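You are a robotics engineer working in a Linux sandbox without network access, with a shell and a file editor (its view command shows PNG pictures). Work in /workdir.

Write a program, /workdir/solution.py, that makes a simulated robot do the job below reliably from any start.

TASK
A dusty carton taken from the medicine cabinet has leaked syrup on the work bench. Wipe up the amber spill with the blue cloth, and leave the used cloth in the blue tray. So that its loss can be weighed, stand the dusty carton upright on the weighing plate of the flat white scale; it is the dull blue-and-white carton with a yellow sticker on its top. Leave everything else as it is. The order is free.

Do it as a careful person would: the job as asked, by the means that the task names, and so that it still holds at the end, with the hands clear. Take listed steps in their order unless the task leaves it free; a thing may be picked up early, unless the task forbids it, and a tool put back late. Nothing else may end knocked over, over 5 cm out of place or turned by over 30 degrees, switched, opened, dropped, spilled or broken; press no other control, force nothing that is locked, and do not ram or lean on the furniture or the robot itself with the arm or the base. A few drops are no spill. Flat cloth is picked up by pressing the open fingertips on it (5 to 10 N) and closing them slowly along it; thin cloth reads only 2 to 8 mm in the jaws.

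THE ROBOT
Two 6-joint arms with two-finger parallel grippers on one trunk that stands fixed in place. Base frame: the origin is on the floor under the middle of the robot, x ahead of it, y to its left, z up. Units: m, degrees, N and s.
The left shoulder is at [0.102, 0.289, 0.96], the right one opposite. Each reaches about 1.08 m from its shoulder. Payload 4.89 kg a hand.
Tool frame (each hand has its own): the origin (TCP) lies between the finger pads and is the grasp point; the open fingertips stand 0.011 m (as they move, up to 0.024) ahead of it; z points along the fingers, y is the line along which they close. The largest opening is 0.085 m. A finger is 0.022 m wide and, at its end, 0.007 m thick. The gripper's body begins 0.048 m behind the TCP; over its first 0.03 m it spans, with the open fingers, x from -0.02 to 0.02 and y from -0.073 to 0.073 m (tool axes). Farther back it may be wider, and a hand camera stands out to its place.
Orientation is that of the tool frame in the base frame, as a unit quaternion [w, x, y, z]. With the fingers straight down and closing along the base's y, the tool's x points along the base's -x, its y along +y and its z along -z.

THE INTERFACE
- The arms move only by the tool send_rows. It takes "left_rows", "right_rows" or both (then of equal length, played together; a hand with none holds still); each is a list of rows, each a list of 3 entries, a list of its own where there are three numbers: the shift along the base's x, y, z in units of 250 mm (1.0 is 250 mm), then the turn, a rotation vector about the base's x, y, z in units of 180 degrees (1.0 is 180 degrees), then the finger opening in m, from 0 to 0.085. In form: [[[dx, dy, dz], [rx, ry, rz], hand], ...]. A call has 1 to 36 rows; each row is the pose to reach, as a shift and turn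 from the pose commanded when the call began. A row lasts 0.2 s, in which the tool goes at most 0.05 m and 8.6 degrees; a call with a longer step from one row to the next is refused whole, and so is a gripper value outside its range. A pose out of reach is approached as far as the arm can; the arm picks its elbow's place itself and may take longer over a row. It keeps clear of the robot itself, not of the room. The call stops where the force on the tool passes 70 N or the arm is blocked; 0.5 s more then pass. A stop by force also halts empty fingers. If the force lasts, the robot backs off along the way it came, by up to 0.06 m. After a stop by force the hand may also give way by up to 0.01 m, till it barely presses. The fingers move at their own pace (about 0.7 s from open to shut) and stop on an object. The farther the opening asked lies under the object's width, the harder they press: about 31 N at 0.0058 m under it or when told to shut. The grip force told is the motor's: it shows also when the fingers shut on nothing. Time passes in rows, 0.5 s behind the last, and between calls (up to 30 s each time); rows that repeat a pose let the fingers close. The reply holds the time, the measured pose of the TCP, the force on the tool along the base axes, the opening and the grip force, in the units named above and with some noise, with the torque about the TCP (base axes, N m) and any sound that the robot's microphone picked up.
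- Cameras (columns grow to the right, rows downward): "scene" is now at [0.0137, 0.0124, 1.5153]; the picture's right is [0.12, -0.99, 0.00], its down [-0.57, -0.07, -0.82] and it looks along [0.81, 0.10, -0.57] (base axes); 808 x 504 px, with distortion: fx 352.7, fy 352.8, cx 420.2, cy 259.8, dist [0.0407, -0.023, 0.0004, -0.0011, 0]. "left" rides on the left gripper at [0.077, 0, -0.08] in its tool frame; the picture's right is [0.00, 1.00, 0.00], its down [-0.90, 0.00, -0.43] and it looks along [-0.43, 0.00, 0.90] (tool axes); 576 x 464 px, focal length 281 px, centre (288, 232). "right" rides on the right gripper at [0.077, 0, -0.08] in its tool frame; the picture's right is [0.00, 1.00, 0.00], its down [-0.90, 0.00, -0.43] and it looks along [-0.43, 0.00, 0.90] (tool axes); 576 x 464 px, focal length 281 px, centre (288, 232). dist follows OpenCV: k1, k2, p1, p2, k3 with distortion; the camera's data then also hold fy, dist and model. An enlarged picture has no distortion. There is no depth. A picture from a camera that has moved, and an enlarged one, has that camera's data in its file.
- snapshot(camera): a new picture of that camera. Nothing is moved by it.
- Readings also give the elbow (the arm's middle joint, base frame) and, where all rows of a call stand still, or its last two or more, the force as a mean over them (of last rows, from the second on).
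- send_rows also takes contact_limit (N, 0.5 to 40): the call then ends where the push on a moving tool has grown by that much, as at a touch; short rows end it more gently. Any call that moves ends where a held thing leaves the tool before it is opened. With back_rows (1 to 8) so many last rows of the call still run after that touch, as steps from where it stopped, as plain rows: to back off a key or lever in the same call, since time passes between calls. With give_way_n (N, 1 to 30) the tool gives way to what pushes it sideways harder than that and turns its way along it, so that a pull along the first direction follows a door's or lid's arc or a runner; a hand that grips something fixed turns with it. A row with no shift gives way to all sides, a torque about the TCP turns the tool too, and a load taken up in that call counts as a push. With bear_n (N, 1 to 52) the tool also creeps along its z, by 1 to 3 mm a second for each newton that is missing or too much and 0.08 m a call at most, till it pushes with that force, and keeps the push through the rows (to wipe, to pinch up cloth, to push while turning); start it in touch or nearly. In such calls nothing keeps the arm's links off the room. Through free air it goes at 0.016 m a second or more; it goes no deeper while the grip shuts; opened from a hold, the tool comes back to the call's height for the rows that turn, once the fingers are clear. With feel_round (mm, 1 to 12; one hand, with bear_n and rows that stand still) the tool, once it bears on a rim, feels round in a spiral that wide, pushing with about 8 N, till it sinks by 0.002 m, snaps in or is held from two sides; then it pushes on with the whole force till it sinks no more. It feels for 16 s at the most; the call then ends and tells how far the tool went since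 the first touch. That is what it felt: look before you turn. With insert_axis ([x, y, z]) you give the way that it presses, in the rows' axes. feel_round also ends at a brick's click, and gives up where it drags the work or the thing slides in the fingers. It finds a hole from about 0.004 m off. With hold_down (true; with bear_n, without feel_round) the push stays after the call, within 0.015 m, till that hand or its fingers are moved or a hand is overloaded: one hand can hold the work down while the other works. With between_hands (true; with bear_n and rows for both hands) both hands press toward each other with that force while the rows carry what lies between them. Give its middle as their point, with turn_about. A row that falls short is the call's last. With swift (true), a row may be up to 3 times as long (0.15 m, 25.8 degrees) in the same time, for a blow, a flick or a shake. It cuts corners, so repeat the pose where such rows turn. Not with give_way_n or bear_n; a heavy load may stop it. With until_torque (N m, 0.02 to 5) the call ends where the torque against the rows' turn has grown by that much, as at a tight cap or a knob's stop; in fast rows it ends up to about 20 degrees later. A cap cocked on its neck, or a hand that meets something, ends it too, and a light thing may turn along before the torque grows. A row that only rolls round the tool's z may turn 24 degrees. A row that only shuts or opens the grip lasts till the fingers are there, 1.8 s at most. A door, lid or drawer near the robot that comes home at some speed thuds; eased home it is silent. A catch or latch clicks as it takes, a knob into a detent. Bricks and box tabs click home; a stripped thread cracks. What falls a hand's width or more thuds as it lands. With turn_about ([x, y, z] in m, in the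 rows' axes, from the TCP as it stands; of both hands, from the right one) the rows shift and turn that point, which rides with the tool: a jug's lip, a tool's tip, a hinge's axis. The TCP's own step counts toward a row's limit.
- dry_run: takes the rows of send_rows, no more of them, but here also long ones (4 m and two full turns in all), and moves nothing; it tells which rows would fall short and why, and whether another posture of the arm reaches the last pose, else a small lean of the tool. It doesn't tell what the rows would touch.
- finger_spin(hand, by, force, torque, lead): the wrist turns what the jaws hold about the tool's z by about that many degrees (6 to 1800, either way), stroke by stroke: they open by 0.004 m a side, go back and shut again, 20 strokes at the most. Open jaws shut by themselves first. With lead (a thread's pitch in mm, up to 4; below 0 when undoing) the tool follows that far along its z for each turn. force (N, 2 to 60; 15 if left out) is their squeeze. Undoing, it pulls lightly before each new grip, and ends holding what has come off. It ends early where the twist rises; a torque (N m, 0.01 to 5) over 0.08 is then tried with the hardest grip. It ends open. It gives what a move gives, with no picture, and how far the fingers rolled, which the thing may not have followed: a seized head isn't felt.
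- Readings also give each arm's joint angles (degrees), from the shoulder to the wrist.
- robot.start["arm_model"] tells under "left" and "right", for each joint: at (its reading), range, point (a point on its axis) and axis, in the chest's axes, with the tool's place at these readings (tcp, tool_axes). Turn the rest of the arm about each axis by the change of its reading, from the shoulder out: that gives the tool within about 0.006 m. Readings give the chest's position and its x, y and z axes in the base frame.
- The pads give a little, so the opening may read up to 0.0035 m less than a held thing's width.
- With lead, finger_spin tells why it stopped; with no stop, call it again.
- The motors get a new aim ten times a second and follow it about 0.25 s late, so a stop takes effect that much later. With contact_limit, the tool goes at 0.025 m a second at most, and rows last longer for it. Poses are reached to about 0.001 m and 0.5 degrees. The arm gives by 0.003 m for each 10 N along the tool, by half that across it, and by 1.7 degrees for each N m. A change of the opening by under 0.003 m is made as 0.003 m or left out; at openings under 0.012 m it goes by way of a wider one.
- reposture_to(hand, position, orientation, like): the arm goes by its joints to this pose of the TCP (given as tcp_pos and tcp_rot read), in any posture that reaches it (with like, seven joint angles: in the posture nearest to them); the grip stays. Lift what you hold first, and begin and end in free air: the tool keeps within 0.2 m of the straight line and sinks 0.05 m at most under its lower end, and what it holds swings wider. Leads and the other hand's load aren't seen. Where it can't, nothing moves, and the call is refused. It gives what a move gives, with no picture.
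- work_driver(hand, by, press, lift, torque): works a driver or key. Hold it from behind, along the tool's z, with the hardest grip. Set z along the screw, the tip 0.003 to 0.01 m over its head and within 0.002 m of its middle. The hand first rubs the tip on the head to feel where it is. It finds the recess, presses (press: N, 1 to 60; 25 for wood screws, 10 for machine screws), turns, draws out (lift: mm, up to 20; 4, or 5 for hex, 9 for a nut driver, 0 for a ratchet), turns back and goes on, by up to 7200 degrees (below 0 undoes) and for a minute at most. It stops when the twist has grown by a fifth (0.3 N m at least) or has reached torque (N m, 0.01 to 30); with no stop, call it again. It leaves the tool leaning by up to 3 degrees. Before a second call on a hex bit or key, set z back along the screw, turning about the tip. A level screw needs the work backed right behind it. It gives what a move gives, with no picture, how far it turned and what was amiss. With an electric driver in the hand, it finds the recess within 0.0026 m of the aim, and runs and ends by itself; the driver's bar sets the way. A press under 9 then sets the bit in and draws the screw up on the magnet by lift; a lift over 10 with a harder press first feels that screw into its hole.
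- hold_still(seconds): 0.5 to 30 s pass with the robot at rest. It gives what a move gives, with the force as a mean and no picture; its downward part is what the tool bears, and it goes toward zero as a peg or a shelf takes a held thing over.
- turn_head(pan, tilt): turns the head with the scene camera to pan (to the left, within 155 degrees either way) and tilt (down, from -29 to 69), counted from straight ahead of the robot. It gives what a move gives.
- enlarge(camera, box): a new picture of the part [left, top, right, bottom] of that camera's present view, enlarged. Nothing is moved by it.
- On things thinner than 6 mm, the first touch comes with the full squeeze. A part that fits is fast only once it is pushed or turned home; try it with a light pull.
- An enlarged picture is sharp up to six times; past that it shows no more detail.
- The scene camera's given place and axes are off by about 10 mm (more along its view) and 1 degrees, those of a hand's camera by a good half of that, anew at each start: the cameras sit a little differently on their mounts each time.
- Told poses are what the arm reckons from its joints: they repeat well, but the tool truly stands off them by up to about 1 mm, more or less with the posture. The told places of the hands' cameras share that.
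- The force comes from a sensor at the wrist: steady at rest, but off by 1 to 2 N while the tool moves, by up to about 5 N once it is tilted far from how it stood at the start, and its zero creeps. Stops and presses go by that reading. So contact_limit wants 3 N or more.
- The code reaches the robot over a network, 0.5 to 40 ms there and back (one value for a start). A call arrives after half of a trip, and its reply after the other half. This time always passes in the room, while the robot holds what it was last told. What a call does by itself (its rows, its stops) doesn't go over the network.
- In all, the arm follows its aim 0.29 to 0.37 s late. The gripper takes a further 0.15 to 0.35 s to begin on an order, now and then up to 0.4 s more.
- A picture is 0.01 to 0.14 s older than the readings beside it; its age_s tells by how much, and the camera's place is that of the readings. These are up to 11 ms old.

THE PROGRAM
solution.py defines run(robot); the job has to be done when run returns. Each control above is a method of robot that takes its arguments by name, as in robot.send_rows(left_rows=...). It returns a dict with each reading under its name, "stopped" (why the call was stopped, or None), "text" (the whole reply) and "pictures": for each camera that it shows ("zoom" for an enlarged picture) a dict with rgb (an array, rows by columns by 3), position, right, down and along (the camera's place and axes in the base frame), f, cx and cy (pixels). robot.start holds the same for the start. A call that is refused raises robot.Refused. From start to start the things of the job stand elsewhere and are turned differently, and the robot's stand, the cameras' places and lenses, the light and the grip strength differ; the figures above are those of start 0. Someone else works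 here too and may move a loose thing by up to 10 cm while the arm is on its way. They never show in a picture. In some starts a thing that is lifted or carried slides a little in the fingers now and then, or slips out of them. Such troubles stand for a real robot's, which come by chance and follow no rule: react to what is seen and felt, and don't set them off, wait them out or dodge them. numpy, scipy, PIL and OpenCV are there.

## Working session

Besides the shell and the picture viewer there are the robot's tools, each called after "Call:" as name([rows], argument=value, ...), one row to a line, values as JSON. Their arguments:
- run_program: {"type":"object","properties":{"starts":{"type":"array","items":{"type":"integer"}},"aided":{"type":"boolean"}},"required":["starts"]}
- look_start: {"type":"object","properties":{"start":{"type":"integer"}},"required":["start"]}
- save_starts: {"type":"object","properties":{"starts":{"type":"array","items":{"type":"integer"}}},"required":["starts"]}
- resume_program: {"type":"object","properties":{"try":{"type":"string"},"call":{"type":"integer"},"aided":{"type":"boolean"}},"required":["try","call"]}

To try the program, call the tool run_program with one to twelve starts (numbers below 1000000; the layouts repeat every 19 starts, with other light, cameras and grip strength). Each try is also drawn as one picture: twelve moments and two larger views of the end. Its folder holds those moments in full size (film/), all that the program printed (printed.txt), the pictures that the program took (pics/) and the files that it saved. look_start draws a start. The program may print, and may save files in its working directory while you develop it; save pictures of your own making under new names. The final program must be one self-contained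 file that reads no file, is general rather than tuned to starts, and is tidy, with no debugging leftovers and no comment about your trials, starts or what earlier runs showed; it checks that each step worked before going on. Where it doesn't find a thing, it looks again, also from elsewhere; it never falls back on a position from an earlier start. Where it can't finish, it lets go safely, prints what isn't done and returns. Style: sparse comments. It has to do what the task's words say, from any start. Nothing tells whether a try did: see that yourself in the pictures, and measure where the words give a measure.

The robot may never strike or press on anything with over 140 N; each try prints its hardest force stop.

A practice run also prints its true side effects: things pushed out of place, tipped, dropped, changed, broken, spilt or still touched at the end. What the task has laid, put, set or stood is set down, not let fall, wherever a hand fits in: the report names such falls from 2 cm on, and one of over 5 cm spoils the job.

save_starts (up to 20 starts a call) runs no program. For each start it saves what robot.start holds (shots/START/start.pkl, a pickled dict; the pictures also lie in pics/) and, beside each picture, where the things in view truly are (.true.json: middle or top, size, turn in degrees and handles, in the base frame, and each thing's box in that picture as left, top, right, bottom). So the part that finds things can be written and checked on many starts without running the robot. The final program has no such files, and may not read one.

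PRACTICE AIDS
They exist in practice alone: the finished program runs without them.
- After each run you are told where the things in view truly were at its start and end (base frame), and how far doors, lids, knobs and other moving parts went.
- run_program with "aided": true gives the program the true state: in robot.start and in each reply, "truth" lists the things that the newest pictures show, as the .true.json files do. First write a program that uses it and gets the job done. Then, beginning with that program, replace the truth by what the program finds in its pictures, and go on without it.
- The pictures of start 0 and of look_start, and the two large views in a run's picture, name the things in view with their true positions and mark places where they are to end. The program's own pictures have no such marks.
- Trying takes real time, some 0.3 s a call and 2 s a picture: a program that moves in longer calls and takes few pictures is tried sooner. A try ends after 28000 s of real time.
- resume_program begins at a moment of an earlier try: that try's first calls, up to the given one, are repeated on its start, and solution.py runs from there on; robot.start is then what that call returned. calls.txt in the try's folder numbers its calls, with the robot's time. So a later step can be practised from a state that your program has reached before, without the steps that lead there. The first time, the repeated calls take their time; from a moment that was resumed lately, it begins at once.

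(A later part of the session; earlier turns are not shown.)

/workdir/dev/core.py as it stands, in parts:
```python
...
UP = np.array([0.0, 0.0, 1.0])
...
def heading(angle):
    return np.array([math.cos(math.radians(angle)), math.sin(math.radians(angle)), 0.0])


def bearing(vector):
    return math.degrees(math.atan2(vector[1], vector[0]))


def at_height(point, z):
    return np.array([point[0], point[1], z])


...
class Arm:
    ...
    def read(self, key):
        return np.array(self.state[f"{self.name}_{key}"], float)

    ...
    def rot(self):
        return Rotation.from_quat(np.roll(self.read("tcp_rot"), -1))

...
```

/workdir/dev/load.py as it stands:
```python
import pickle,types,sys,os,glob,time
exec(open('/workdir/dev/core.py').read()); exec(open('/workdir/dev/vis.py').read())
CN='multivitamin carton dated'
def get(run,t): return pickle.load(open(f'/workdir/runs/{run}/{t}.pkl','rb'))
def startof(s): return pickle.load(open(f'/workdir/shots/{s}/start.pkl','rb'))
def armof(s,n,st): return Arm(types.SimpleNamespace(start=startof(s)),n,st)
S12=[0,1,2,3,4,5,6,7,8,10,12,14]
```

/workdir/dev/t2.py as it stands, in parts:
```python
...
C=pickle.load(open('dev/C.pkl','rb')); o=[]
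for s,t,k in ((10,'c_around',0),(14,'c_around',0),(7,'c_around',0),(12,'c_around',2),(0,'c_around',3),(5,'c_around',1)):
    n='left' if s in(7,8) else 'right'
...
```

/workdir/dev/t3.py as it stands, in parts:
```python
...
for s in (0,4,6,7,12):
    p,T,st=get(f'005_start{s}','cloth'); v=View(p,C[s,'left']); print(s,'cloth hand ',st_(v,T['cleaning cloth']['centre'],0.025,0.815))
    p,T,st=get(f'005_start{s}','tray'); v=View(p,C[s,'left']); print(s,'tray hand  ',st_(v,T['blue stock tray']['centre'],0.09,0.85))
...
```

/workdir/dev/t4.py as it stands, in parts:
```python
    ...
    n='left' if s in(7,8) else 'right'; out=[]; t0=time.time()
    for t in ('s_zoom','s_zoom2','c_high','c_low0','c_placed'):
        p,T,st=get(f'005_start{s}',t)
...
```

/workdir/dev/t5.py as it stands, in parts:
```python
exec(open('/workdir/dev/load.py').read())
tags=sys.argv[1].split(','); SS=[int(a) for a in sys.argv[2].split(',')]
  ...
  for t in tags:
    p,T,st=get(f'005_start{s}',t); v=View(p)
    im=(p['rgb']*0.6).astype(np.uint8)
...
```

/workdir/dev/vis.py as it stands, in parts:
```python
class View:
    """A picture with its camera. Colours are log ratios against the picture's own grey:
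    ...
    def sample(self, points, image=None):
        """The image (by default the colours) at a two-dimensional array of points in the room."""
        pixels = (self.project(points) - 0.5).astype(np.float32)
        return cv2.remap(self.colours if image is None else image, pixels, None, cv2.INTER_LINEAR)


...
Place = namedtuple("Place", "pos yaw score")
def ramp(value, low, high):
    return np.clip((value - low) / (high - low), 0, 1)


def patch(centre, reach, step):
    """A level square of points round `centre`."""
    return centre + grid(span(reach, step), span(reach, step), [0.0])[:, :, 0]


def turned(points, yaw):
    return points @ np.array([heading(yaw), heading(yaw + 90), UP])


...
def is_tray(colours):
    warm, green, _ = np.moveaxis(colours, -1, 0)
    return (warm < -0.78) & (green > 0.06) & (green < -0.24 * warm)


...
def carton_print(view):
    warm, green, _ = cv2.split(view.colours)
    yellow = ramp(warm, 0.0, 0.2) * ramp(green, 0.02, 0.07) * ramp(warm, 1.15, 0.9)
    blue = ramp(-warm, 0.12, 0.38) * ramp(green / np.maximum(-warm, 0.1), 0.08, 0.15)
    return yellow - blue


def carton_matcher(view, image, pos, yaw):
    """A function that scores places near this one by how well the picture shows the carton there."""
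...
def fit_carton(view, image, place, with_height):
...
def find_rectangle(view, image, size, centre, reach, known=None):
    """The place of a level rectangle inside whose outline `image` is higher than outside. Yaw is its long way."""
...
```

View /workdir/dev/m1.png

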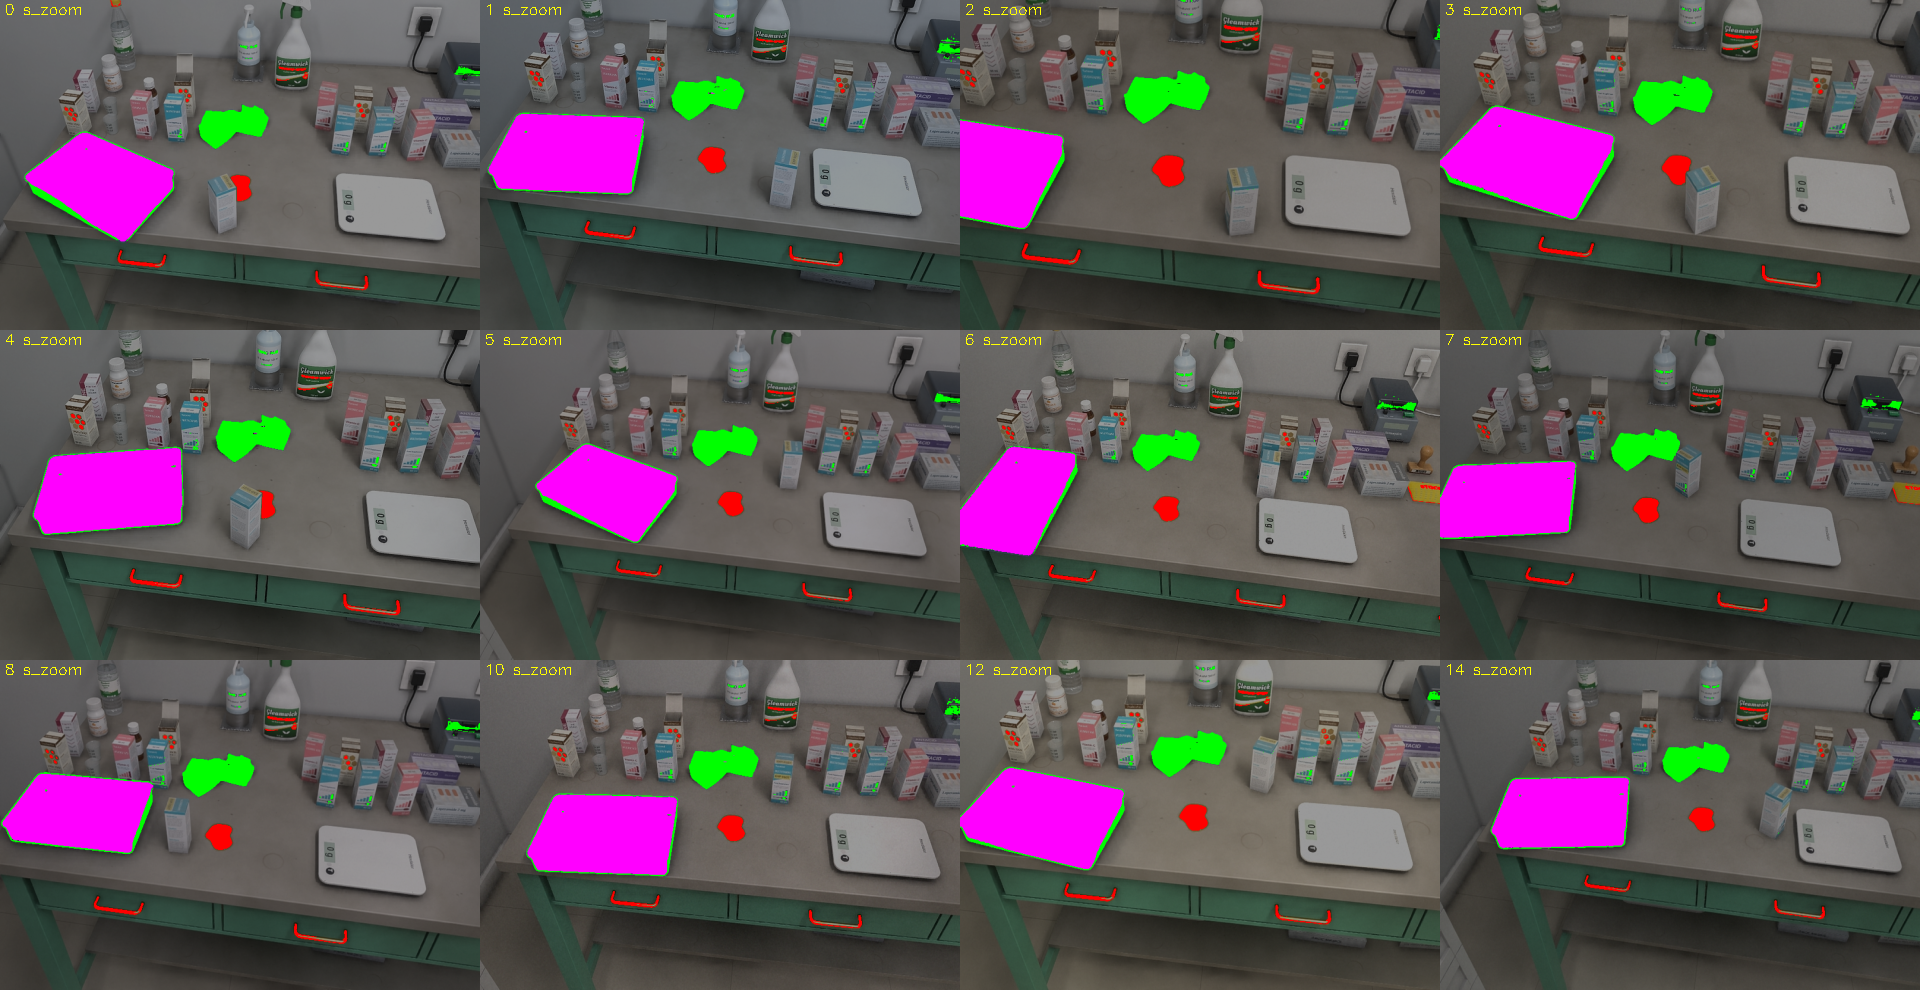

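View /workdir/dev/m0.png

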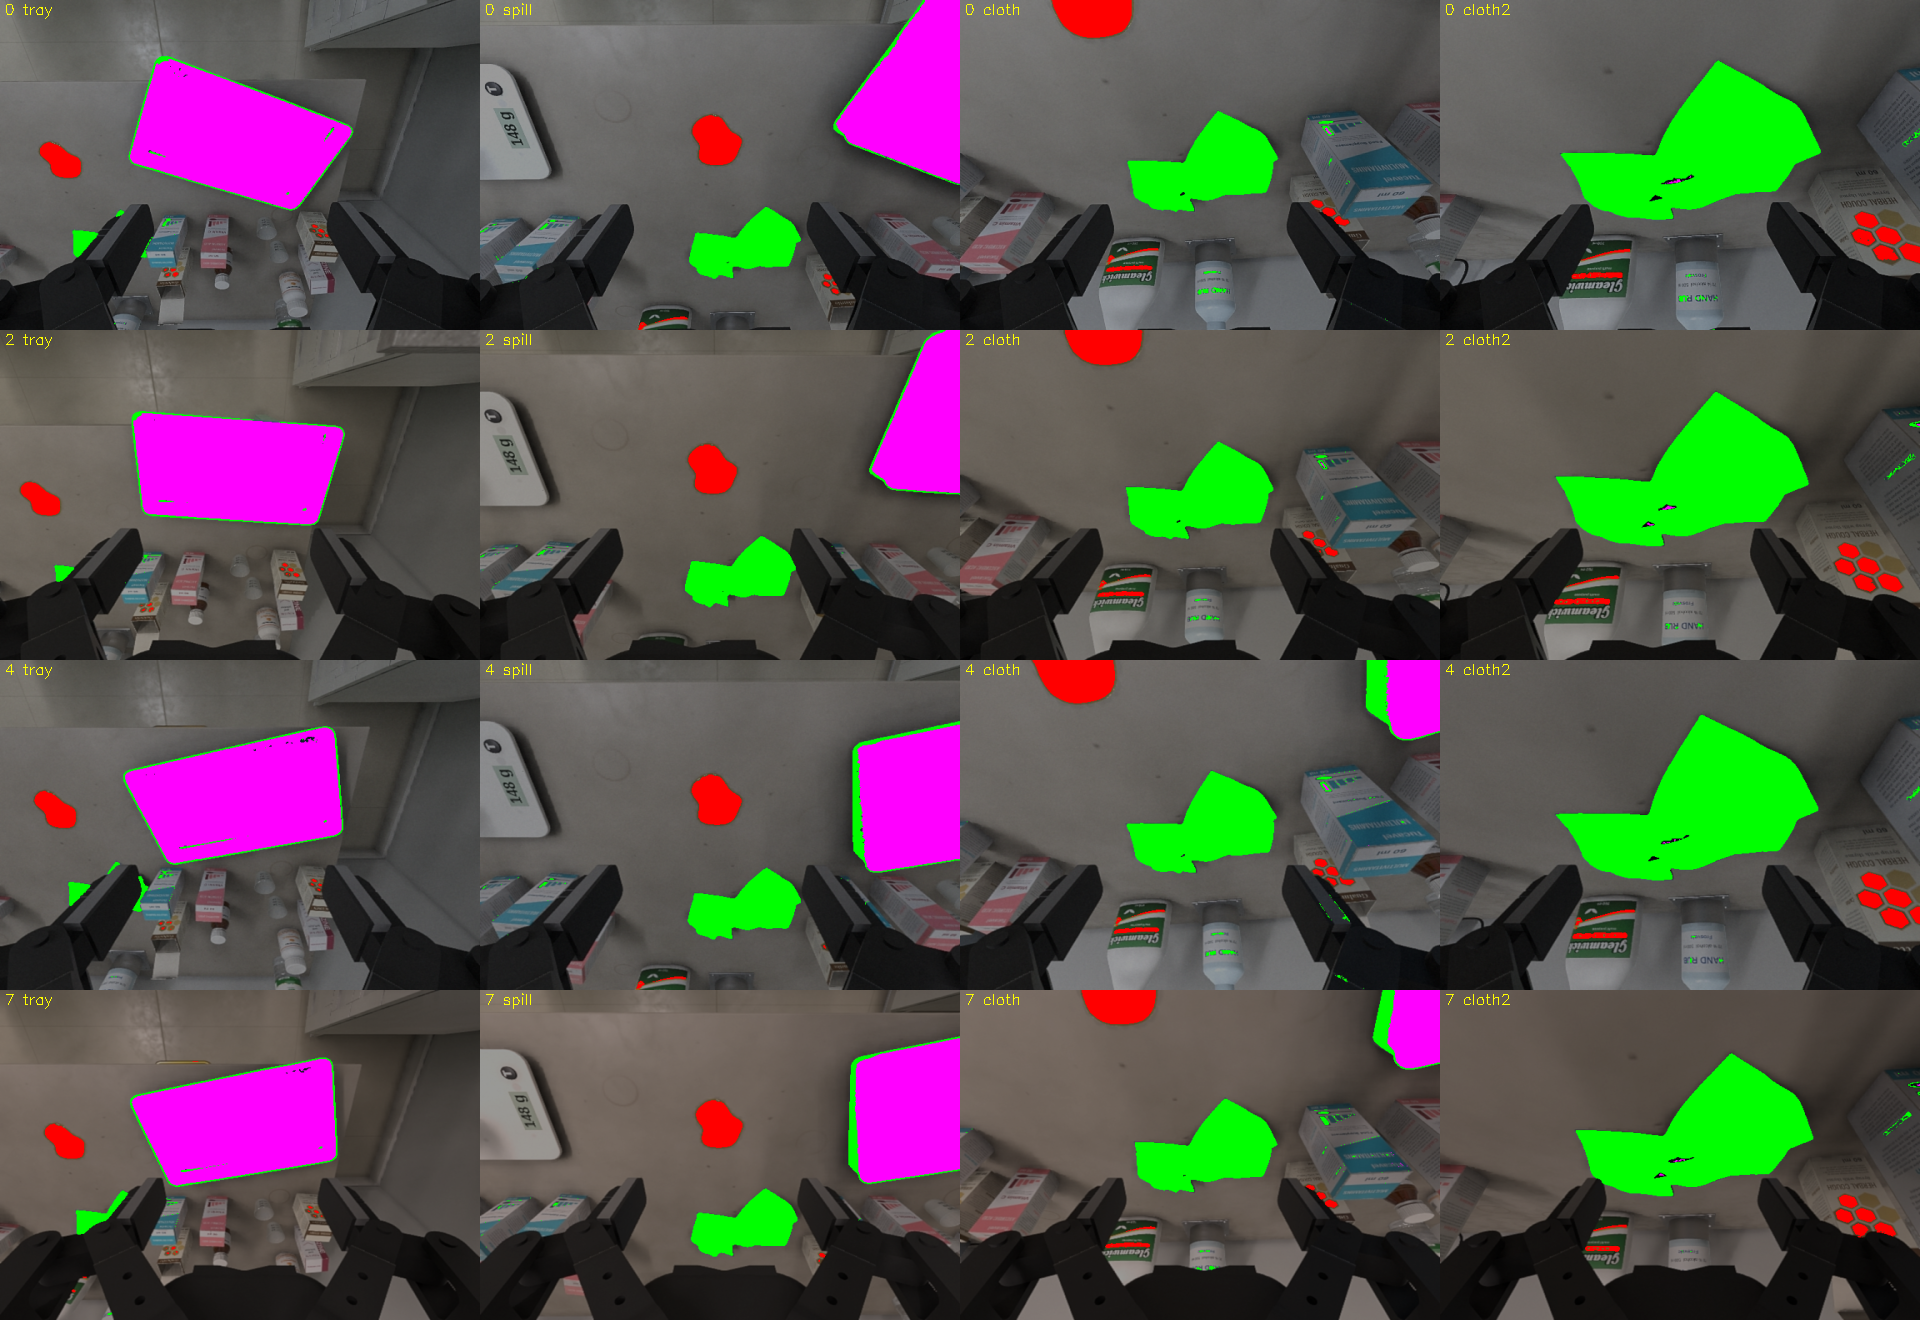

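```bash
cd /workdir; python3 - <<'E'
exec(open('/workdir/dev/load.py').read())
ims=[]
for s in (0,6,7,3):
  for t in ('c_around','c_held','c_held2','c_placed'):
    p,T,st=get(f'005_start{s}',t)
    im=cv2.resize(p['rgb'][...,::-1],(480,386),interpolation=cv2.INTER_AREA); cv2.putText(im,f'{s} {t}',(4,14),0,0.5,(0,255,255),1); ims.append(im)
cv2.imwrite('dev/m0.png',np.vstack([np.hstack(ims[i:i+4]) for i in range(0,len(ims),4)]))
E
grep -v "^ *$" runs/005_start3/printed.txt | head -40 | cut -c1-200
```

```text
     2.5 left [0.4495, 0.5798, 1.1497] F [0.4, 0.0, -0.1] w 0.0852 g 0.1 el 100  
     5.5 right [0.4501, -0.5495, 1.1503] F [-0.1, 0.5, 0.2] w 0.0852 g 0.0 el 101  
plan right 33.0 0 14.187357428645884
    10.6 right [0.6387, 0.0498, 1.065] F [-0.3, 0.1, 0.0] w 0.0852 g 0.0 el 55  
    11.9 right [0.6395, 0.0476, 0.9591] F [0.0, 0.2, -0.2] w 0.0852 g 0.1 el 68  
    13.3 right [0.6391, 0.049, 0.8851] F [-0.2, 0.0, 0.4] w 0.0852 g 0.0 el 74  
    15.0 right [0.639, 0.049, 0.8852] F [-0.3, 0.0, 0.5] w 0.0449 g 37.2 el 74  
    16.4 right [0.6387, 0.0488, 0.9199] F [0.3, 0.1, -2.1] w 0.0449 g 37.6 el 72  
TRUTH multivitamin carton dated ([0.638, 0.049, 0.89], 33.0, 0)
    18.6 right [0.7397, -0.0479, 0.921] F [-1.8, 1.3, 2.1] w 0.046 g 41.2 el 64  
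    21.4 right [0.7407, -0.246, 0.9207] F [0.7, 6.0, 4.9] w 0.046 g 41.4 el 81  
TRUTH multivitamin carton dated ([0.733, -0.241, 0.857], 14.0, 8)
TRUTH bench scale pan ([0.77, -0.382, 0.818], -166.0, None)
    22.5 right [0.7403, -0.2471, 0.921] F [0.0, 4.7, 2.1] w 0.046 g 40.6 el 81 stopped in row 2 (right hand): the force on the tool changed by as much as was asked; the commanded pose now l 
    24.3 right [0.7404, -0.2476, 0.9211] F [0.1, 0.7, -0.2] w 0.0852 g 0.0 el 81  
    25.9 right [0.7406, -0.2475, 1.0107] F [-0.4, 0.1, -0.1] w 0.0852 g 0.0 el 73  
TRUTH multivitamin carton dated ([0.731, -0.234, 0.855], 14.0, 0)
    29.0 right [0.4495, -0.5496, 1.1501] F [0.2, 0.5, 0.0] w 0.0852 g 0.3 el 101  
    32.1 left [0.6739, 0.4156, 1.1203] F [0.4, -0.5, 0.0] w 0.0852 g 0.1 el 77  
    34.5 left [0.7399, 0.1117, 1.0299] F [0.3, 0.3, -0.5] w 0.0852 g 0.1 el 60  
    36.2 left [0.8702, 0.1737, 0.9609] F [0.4, -0.1, 0.2] w 0.0852 g 0.1 el 65  
    37.5 left [0.9398, 0.1627, 0.879] F [0.6, 0.8, -0.5] w 0.0852 g 0.1 el 61  
    40.8 left [0.7007, 0.2988, 1.0995] F [0.7, 0.1, -0.5] w 0.0852 g 0.1 el 72  
```

View /workdir/dev/m0.png

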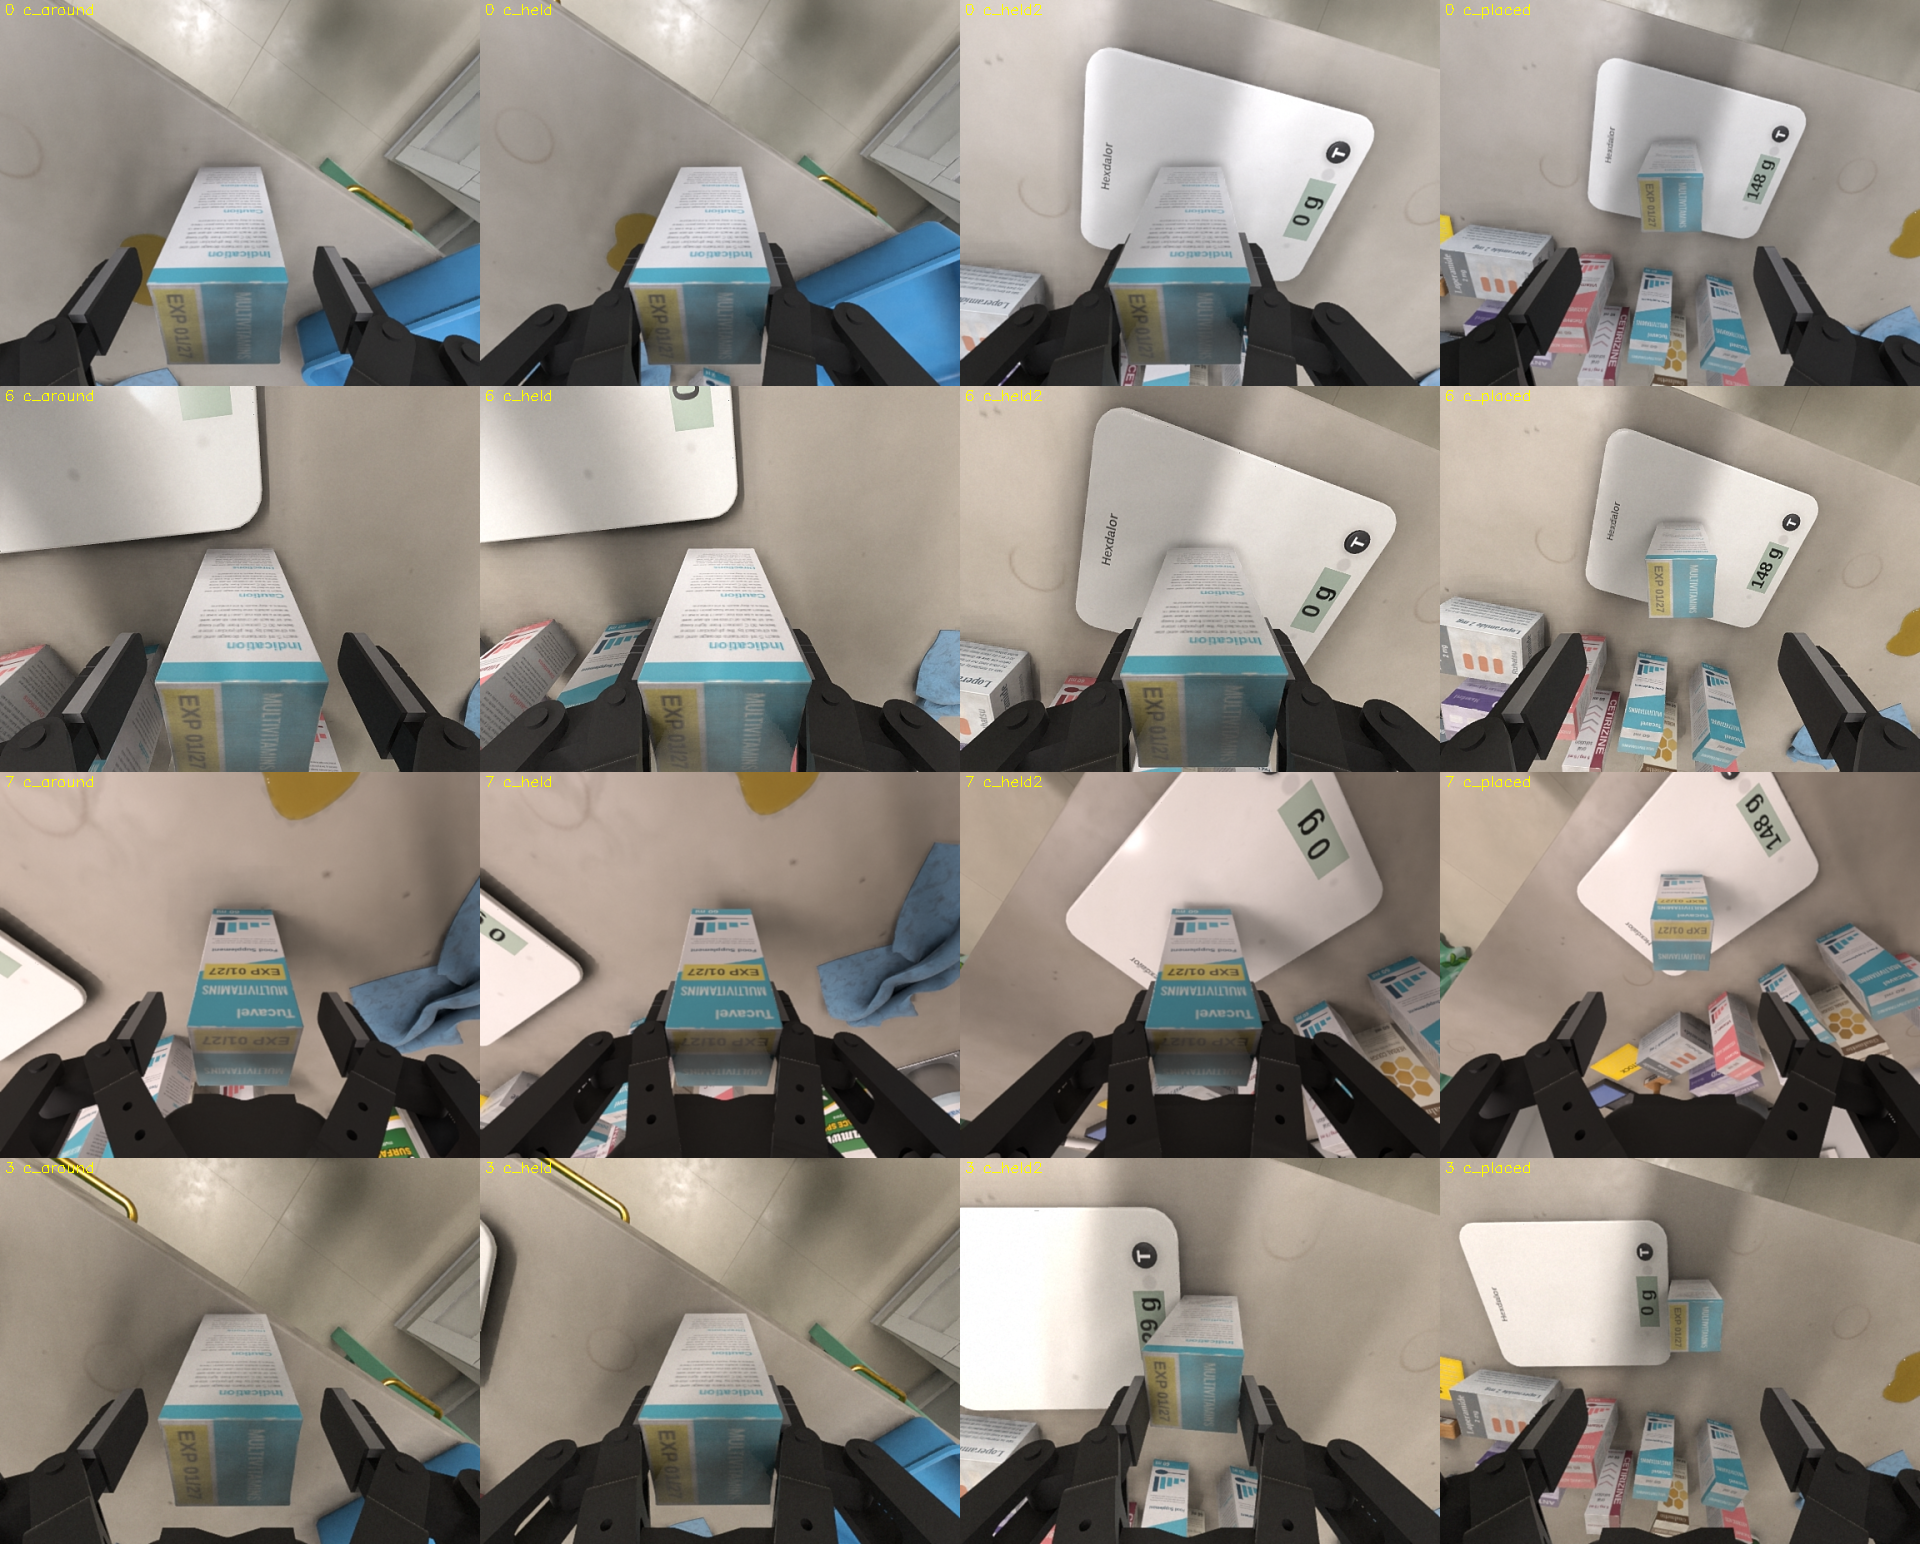

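```bash
cd /workdir; head -20 runs/005_start3/calls.txt | cut -c1-220; cat > dev/t6.py <<'E'
exec(open('/workdir/dev/load.py').read())
C=pickle.load(open('dev/C.pkl','rb'))
def white(v):
    warm,green,light=cv2.split(v.colours)
    return ramp(light,-0.3,0.6)*ramp(-abs(green),-0.07,-0.04)*ramp(-abs(warm+0.1),-0.3,-0.2)
for s in S12:
    n='left' if s in(7,8) else 'right'; out=[]; t0=time.time()
    for t in ('s_zoom','s_zoom2','c_held2','c_placed'):
        p,T,st=get(f'005_start{s}',t)
        pan=T['bench scale pan']; c=np.array(pan['top'])+0.018*heading(pan['yaw']-90)
        if t[0]=='s': v=View(p); f=find_rectangle(v,white(v),(0.22,0.17),np.array([0.8,-0.0,0.818]),0.45)
        else: v=View(p,C[s,n]); f=find_rectangle(v,white(v),(0.22,0.17),c+[0.03,0.03,0],0.12)
        out.append('%.2f [%4.0f %4.0f] %5.1f'%(f.score,*((f.pos-c)*1000)[:2],(f.yaw-pan['yaw'])%180-90))
    for t in ('s_zoom','tray'):
        p,T,st=get(f'005_start{s}',t)
        tr=T['blue stock tray']; c=at_height(tr['centre'],0.85)
        v=View(p) if t[0]=='s' else View(p,C[s,'left'])
        f=find_rectangle(v,is_tray(v.colours).astype(np.float32),(0.3,0.19),c+[0.03,0.03,0],0.12)
        out.append('%.2f [%4.0f %4.0f] %5.1f'%(f.score,*((f.pos-c)*1000)[:2],(f.yaw-tr['yaw'])%180-90))
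    print('%2d'%s,' | '.join(out),'%.1fs'%(time.time()-t0))
E
python3 dev/t6.py
```

```text
1 2.5 s send_rows
2 5.5 s send_rows
3 6.6 s turn_head
4 6.6 s snapshot
5 6.7 s enlarge
6 10.6 s send_rows
7 10.6 s snapshot
8 11.9 s send_rows
9 11.9 s snapshot
10 13.3 s send_rows
11 13.3 s snapshot
12 15.0 s send_rows
13 16.4 s send_rows
14 16.4 s snapshot
15 18.6 s send_rows
16 21.4 s send_rows
17 21.5 s snapshot
18 22.5 s send_rows
19 24.3 s send_rows
20 25.9 s send_rows
 0 0.60 [ -28  -16]   1.5 | 0.56 [ -28  -16]   1.5 | 0.36 [   0    0]   0.0 | 0.41 [   0    0]   1.5 | 0.63 [ -50  -40]   0.5 | 0.96 [   2   -4]   0.5 8.7s
 1 0.59 [ -10    8]   0.0 | 0.55 [ -10    8]   0.0 | 0.36 [   0    0]   0.0 | 0.40 [   2    0]  -1.5 | 0.52 [   2    4]  -1.5 | 0.96 [   4   -2]   0.0 8.9s
 2 0.63 [   6    0]   0.0 | 0.59 [   6    0]   0.0 | 0.34 [  -2    2]   0.0 | 0.40 [  -2    2]   0.0 | 0.40 [ -54  -70] -88.0 | 0.97 [   4    0]   0.5 8.7s
 3 0.48 [   8  -20]   0.0 | 0.22 [  14  -17]   5.5 | 0.24 [   8  -32]  -0.5 | 0.47 [   0   -0]   1.0 | 0.40 [ -14  -12]  -2.5 | 0.98 [   0    2]   0.5 8.6s
 4 0.54 [  14  -16]   0.0 | 0.52 [  14  -16]   0.0 | 0.37 [  -2    0]   0.0 | 0.42 [  -2    0]   0.0 | 0.69 [  18  -10]  -0.5 | 0.95 [   2    2]  -0.5 9.4s
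 5 0.65 [   8   -4]   0.0 | 0.32 [   7   -4]   0.0 | 0.22 [  -2  -34]   0.0 | 0.49 [   0   -2]   0.0 | 0.50 [  18    2]  -0.5 | 0.96 [   4   -2]  -0.5 9.0s
 6 0.58 [ -24   12]   0.0 | 0.53 [ -24   12]   0.0 | 0.33 [   2    0]   0.0 | 0.40 [   2    0]   0.0 | 0.45 [ -12   -6]   1.0 | 0.96 [   0    0]  -0.5 9.2s
 7 0.49 [ -28   14]   0.0 | 0.46 [ -28   10]   0.0 | 0.25 [   0    2]   0.0 | 0.38 [  -2    2]   0.0 | 0.53 [ -14    6]   1.5 | 1.00 [  -4    0]   0.0 10.1s
 8 0.67 [ -14  -20]  -1.5 | 0.62 [ -14  -20]   0.0 | 0.24 [  -2   -2]   0.0 | 0.36 [   2   -4]   0.0 | 0.53 [  -4  -22]  -2.5 | 0.84 [   4    0]   0.5 9.7s
10 0.45 [  36   -8]   1.5 | 0.44 [  34   -8]   0.0 | 0.37 [   0    0]   0.0 | 0.43 [   2   -2]   0.0 | 0.52 [ -20   -0]   0.5 | 1.00 [   2   -0]   0.5 9.2s
12 0.49 [  12   -4]   0.0 | 0.32 [  14   -5]   1.5 | 0.17 [   2    4]   1.5 | 0.27 [   0    2]  -1.5 | 0.51 [  10    4]   0.0 | 0.99 [   0    2]   0.0 11.0s
14 0.67 [   6  -24]  -1.5 | 0.63 [   6  -24]  -1.5 | 0.37 [   0   -2]   0.0 | 0.45 [   2   -2]   0.0 | 0.52 [  24  -18]   0.5 | 0.99 [   0    0]   0.5 10.8s
```

```bash
cd /workdir; cat > dev/t7.py <<'E'
exec(open('/workdir/dev/load.py').read())
C=pickle.load(open('dev/C.pkl','rb'))
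for s in S12:
    n='left' if s in(7,8) else 'right'; out=[]; t0=time.time()
    for t in ('c_around','c_held','c_held2'):
        p,T,st=get(f'005_start{s}',t); arm=armof(s,n,st)
        v=View(p,C[s,n]); im=carton_print(v); yaw=T[CN]['yaw']-90
        tries=[]
        for dz in np.arange(-0.03,0.04,0.002):
            pos=arm.pos+dz*UP; tries.append(Place(pos,yaw,carton_matcher(v,im,pos,yaw)(pos,yaw)))
        b=max(tries,key=lambda q:q.score); f=fit_carton(v,im,b,True)
        true=np.array(T[CN]['centre'])+0.055*UP-arm.pos
        out.append('%.2f %3.0f> %.2f [%3.0f %3.0f %3.0f] true %3.0f t%d'%(b.score,(b.pos-arm.pos)[2]*1000,f.score,*turned(f.pos-arm.pos,-bearing(arm.rot.apply([-1,0,0])))*1000,true[2]*1000,T[CN]['tilt']))
    print('%2d'%s,' | '.join(out),'%.1fs'%(time.time()-t0))
E
python3 dev/t7.py
```

```text
 0 0.75  24> 0.85 [  3  -1  21] true  25 t0 | 0.69  22> 0.78 [  3  -0  21] true  25 t0 | 0.69  24> 0.75 [  2   0  21] true  25 t1 0.5s
 1 0.78  26> 0.86 [  4  -0  21] true  26 t0 | 0.68  26> 0.77 [  4   0  21] true  26 t0 | 0.67  26> 0.77 [  4   1  22] true  26 t1 0.4s
 2 0.70  24> 0.77 [  3  -1  22] true  25 t0 | 0.64  24> 0.66 [  2  -1  23] true  25 t0 | 0.66  24> 0.70 [  2  -1  23] true  24 t0 0.4s
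 3 0.79  22> 0.86 [  2  -0  21] true  25 t0 | 0.71  22> 0.77 [  2  -0  21] true  25 t0 | 0.83 -18> 0.93 [ -3  -0 -14] true  -9 t8 0.3s
 4 0.80  24> 0.88 [  3   0  23] true  26 t0 | 0.76  24> 0.83 [  2   0  23] true  26 t0 | 0.72  24> 0.75 [  2   0  23] true  26 t0 0.3s
 5 0.76  26> 0.89 [  3  -1  23] true  25 t0 | 0.74  26> 0.83 [  3  -0  23] true  25 t0 | 0.38  10> 0.83 [ 26  -0 -10] true  -8 t5 0.3s
 6 0.83  26> 0.88 [  2  -0  24] true  26 t0 | 0.77  26> 0.82 [  2  -0  24] true  25 t0 | 0.67  22> 0.73 [  2   0  21] true  24 t0 0.4s
 7 0.74  24> 0.78 [ -0   1  24] true  24 t0 | 0.71  24> 0.72 [ -1   1  24] true  25 t0 | 0.66  24> 0.70 [ -1   1  25] true  24 t1 0.4s
 8 0.55  24> 0.68 [  5  -0  22] true  25 t0 | 0.48  26> 0.52 [  1   0  26] true  26 t0 | 0.46  26> 0.47 [  1   0  26] true  26 t1 0.4s
10 0.72  26> 0.77 [  1   0  26] true  25 t0 | 0.67  26> 0.71 [  1   1  26] true  25 t0 | 0.66  26> 0.69 [  1   1  26] true  24 t0 0.4s
12 0.59  26> 0.71 [  8  -1  24] true  26 t0 | 0.58  24> 0.70 [  5   0  24] true  26 t0 | 0.24 -24> 0.58 [-31   7  -7] true  -5 t34 0.4s
14 0.75  24> 0.80 [  0  -0  25] true  25 t0 | 0.80  26> 0.81 [ -0   0  26] true  26 t0 | 0.70  28> 0.76 [  1   1  26] true  26 t0 0.4s
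```

```bash
cd /workdir; ls runs/004_start9/pics | grep png | tr '\n' ' '; sed -n '/^def run/,$p' runs/004_start9/solution.py; python3 - <<'E'
exec(open('/workdir/dev/load.py').read())
import json
fs=sorted(glob.glob('runs/004_start9/pics/*zoom*.png')); ims=[]; ws=[]
for f in fs[:8]:
    p=json.load(open(f[:-4]+'.json')); p={k:(np.array(v) if isinstance(v,list) else v) for k,v in p.items()}; p['rgb']=cv2.imread(f)[...,::-1]
    v=View(p)
    ims.append(cv2.resize(p['rgb'][...,::-1],(470,350),interpolation=cv2.INTER_AREA))
    w=cv2.applyColorMap((ramp(v.colours[...,0],-0.1,0.5)*255).astype(np.uint8),cv2.COLORMAP_JET)
    ws.append(cv2.resize(w,(470,350),interpolation=cv2.INTER_AREA))
n=len(ims); 
while len(ims)%4: ims.append(ims[0]*0); ws.append(ws[0]*0)
cv2.imwrite('dev/m0.png',np.vstack([np.hstack(x[i:i+4]) for i in range(0,len(ims),4) for x in (ims,ws)]))
E
```

```text
029_zoom.png 038_zoom.png 047_zoom.png def run(robot):
    r = robot.hold_still(seconds=0.5); robot.start.update(r)
    L = Arm(robot,'left'); L.w=0
    s = np.array([0.774,0.106])
    def see():
        L.go(L.p+[0,0,0.15], step=0.04); L.go([s[0]+0.04,s[1]+0.17,1.02], step=0.045)
        r = robot.enlarge(camera='scene', box=[360,220,500,330])
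        im,X,Y = plan(r['pictures']['zoom'],s,0.13,0.8); m = amber(im)
        print('AMBER', m.sum(), X[m].mean() if m.any() else 0, Y[m].mean() if m.any() else 0)
        cv2.imwrite('plan_%03d.png'%L.last['t'], im[:,:,::-1])
    def down(p):
        L.go([p[0],p[1],0.98], tool(), step=0.045)
        L.go([p[0],p[1],0.85], tool(), step=0.03)
        L.go([p[0],p[1],0.80], tool(), step=0.01, contact_limit=5)
    down(s)
    L.go(hold=20, bear_n=8)
    see()
    down(s)
    rows=[[[0.015*min(1,k/6)*math.cos(k*0.35)/0.25,0.015*min(1,k/6)*math.sin(k*0.35)/0.25,0],[0,0,0],0] for k in range(1,37)]
    r=robot.send_rows(left_rows=rows,bear_n=8); L.p=np.array(r['left_tcp_pos'])
    see()
    down(s)
    rows=[[[0.035*min(1,k/10)*math.cos(k*0.2)/0.25,0.035*min(1,k/10)*math.sin(k*0.2)/0.25,0],[0,0,0],0] for k in range(1,37)]
    r=robot.send_rows(left_rows=rows,bear_n=8); L.p=np.array(r['left_tcp_pos'])
    see()
```

View /workdir/dev/m0.png

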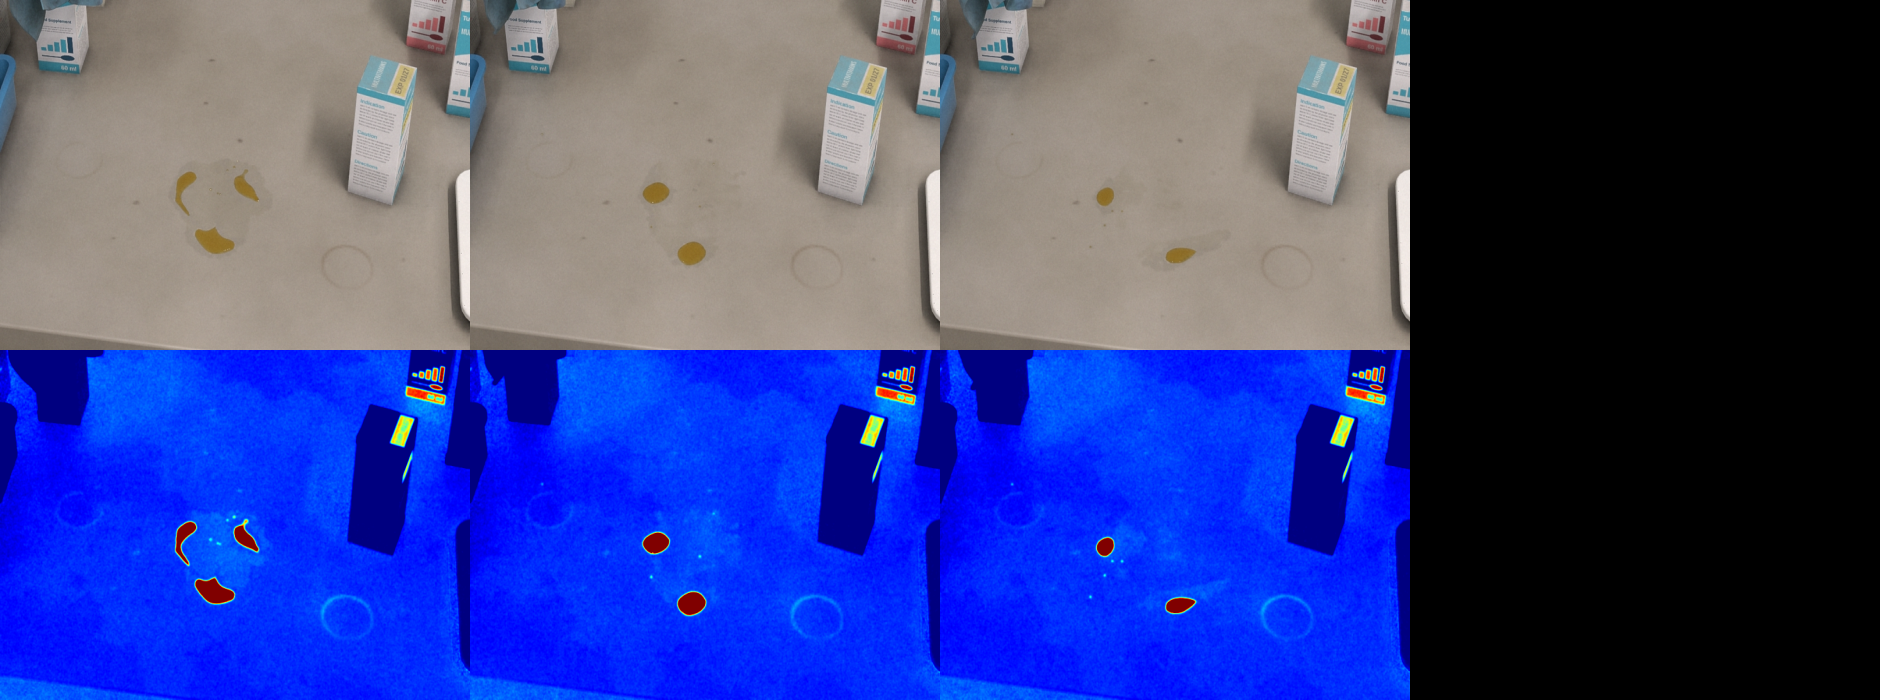

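```bash
cd /workdir; cat > dev/t8.py <<'E'
exec(open('/workdir/dev/load.py').read())
C=pickle.load(open('dev/C.pkl','rb'))
def is_bench(colours):
    warm, green, light = np.moveaxis(colours, -1, 0)
    return (abs(warm-0.02) < 0.1) & (abs(green) < 0.035) & (light > -0.9) & (light < 0.35)
ims=[]
for s,t in [(s,'cloth') for s in (0,1,2,4,5,6,7,8)]+[(s,'c_high') for s in (0,5,6,7,8,10,12,14)]:
    p,T,st=get(f'005_start{s}',t); n='left' if s in(7,8) or t=='cloth' else 'right'
    v=View(p,C[s,n]); c=at_height(T['cleaning cloth' if t=='cloth' else CN]['centre'],0.8)
    pts=patch(c,0.2,0.002)[::-1,::-1]
    rgb=v.sample(pts,p['rgb']); col=v.sample(pts)
    m=is_bench(col)
    im=rgb.copy(); im[m]=(im[m]*0.5+[0,110,0]).astype(np.uint8)
    im=cv2.resize(im[...,::-1],(400,400)); cv2.putText(im,f'{s} {t}',(4,14),0,0.5,(0,255,255),1); ims.append(im)
cv2.imwrite('dev/m0.png',np.vstack([np.hstack(ims[i:i+4]) for i in range(0,len(ims),4)]))
E
python3 dev/t8.py
```

```text
(no output)
```

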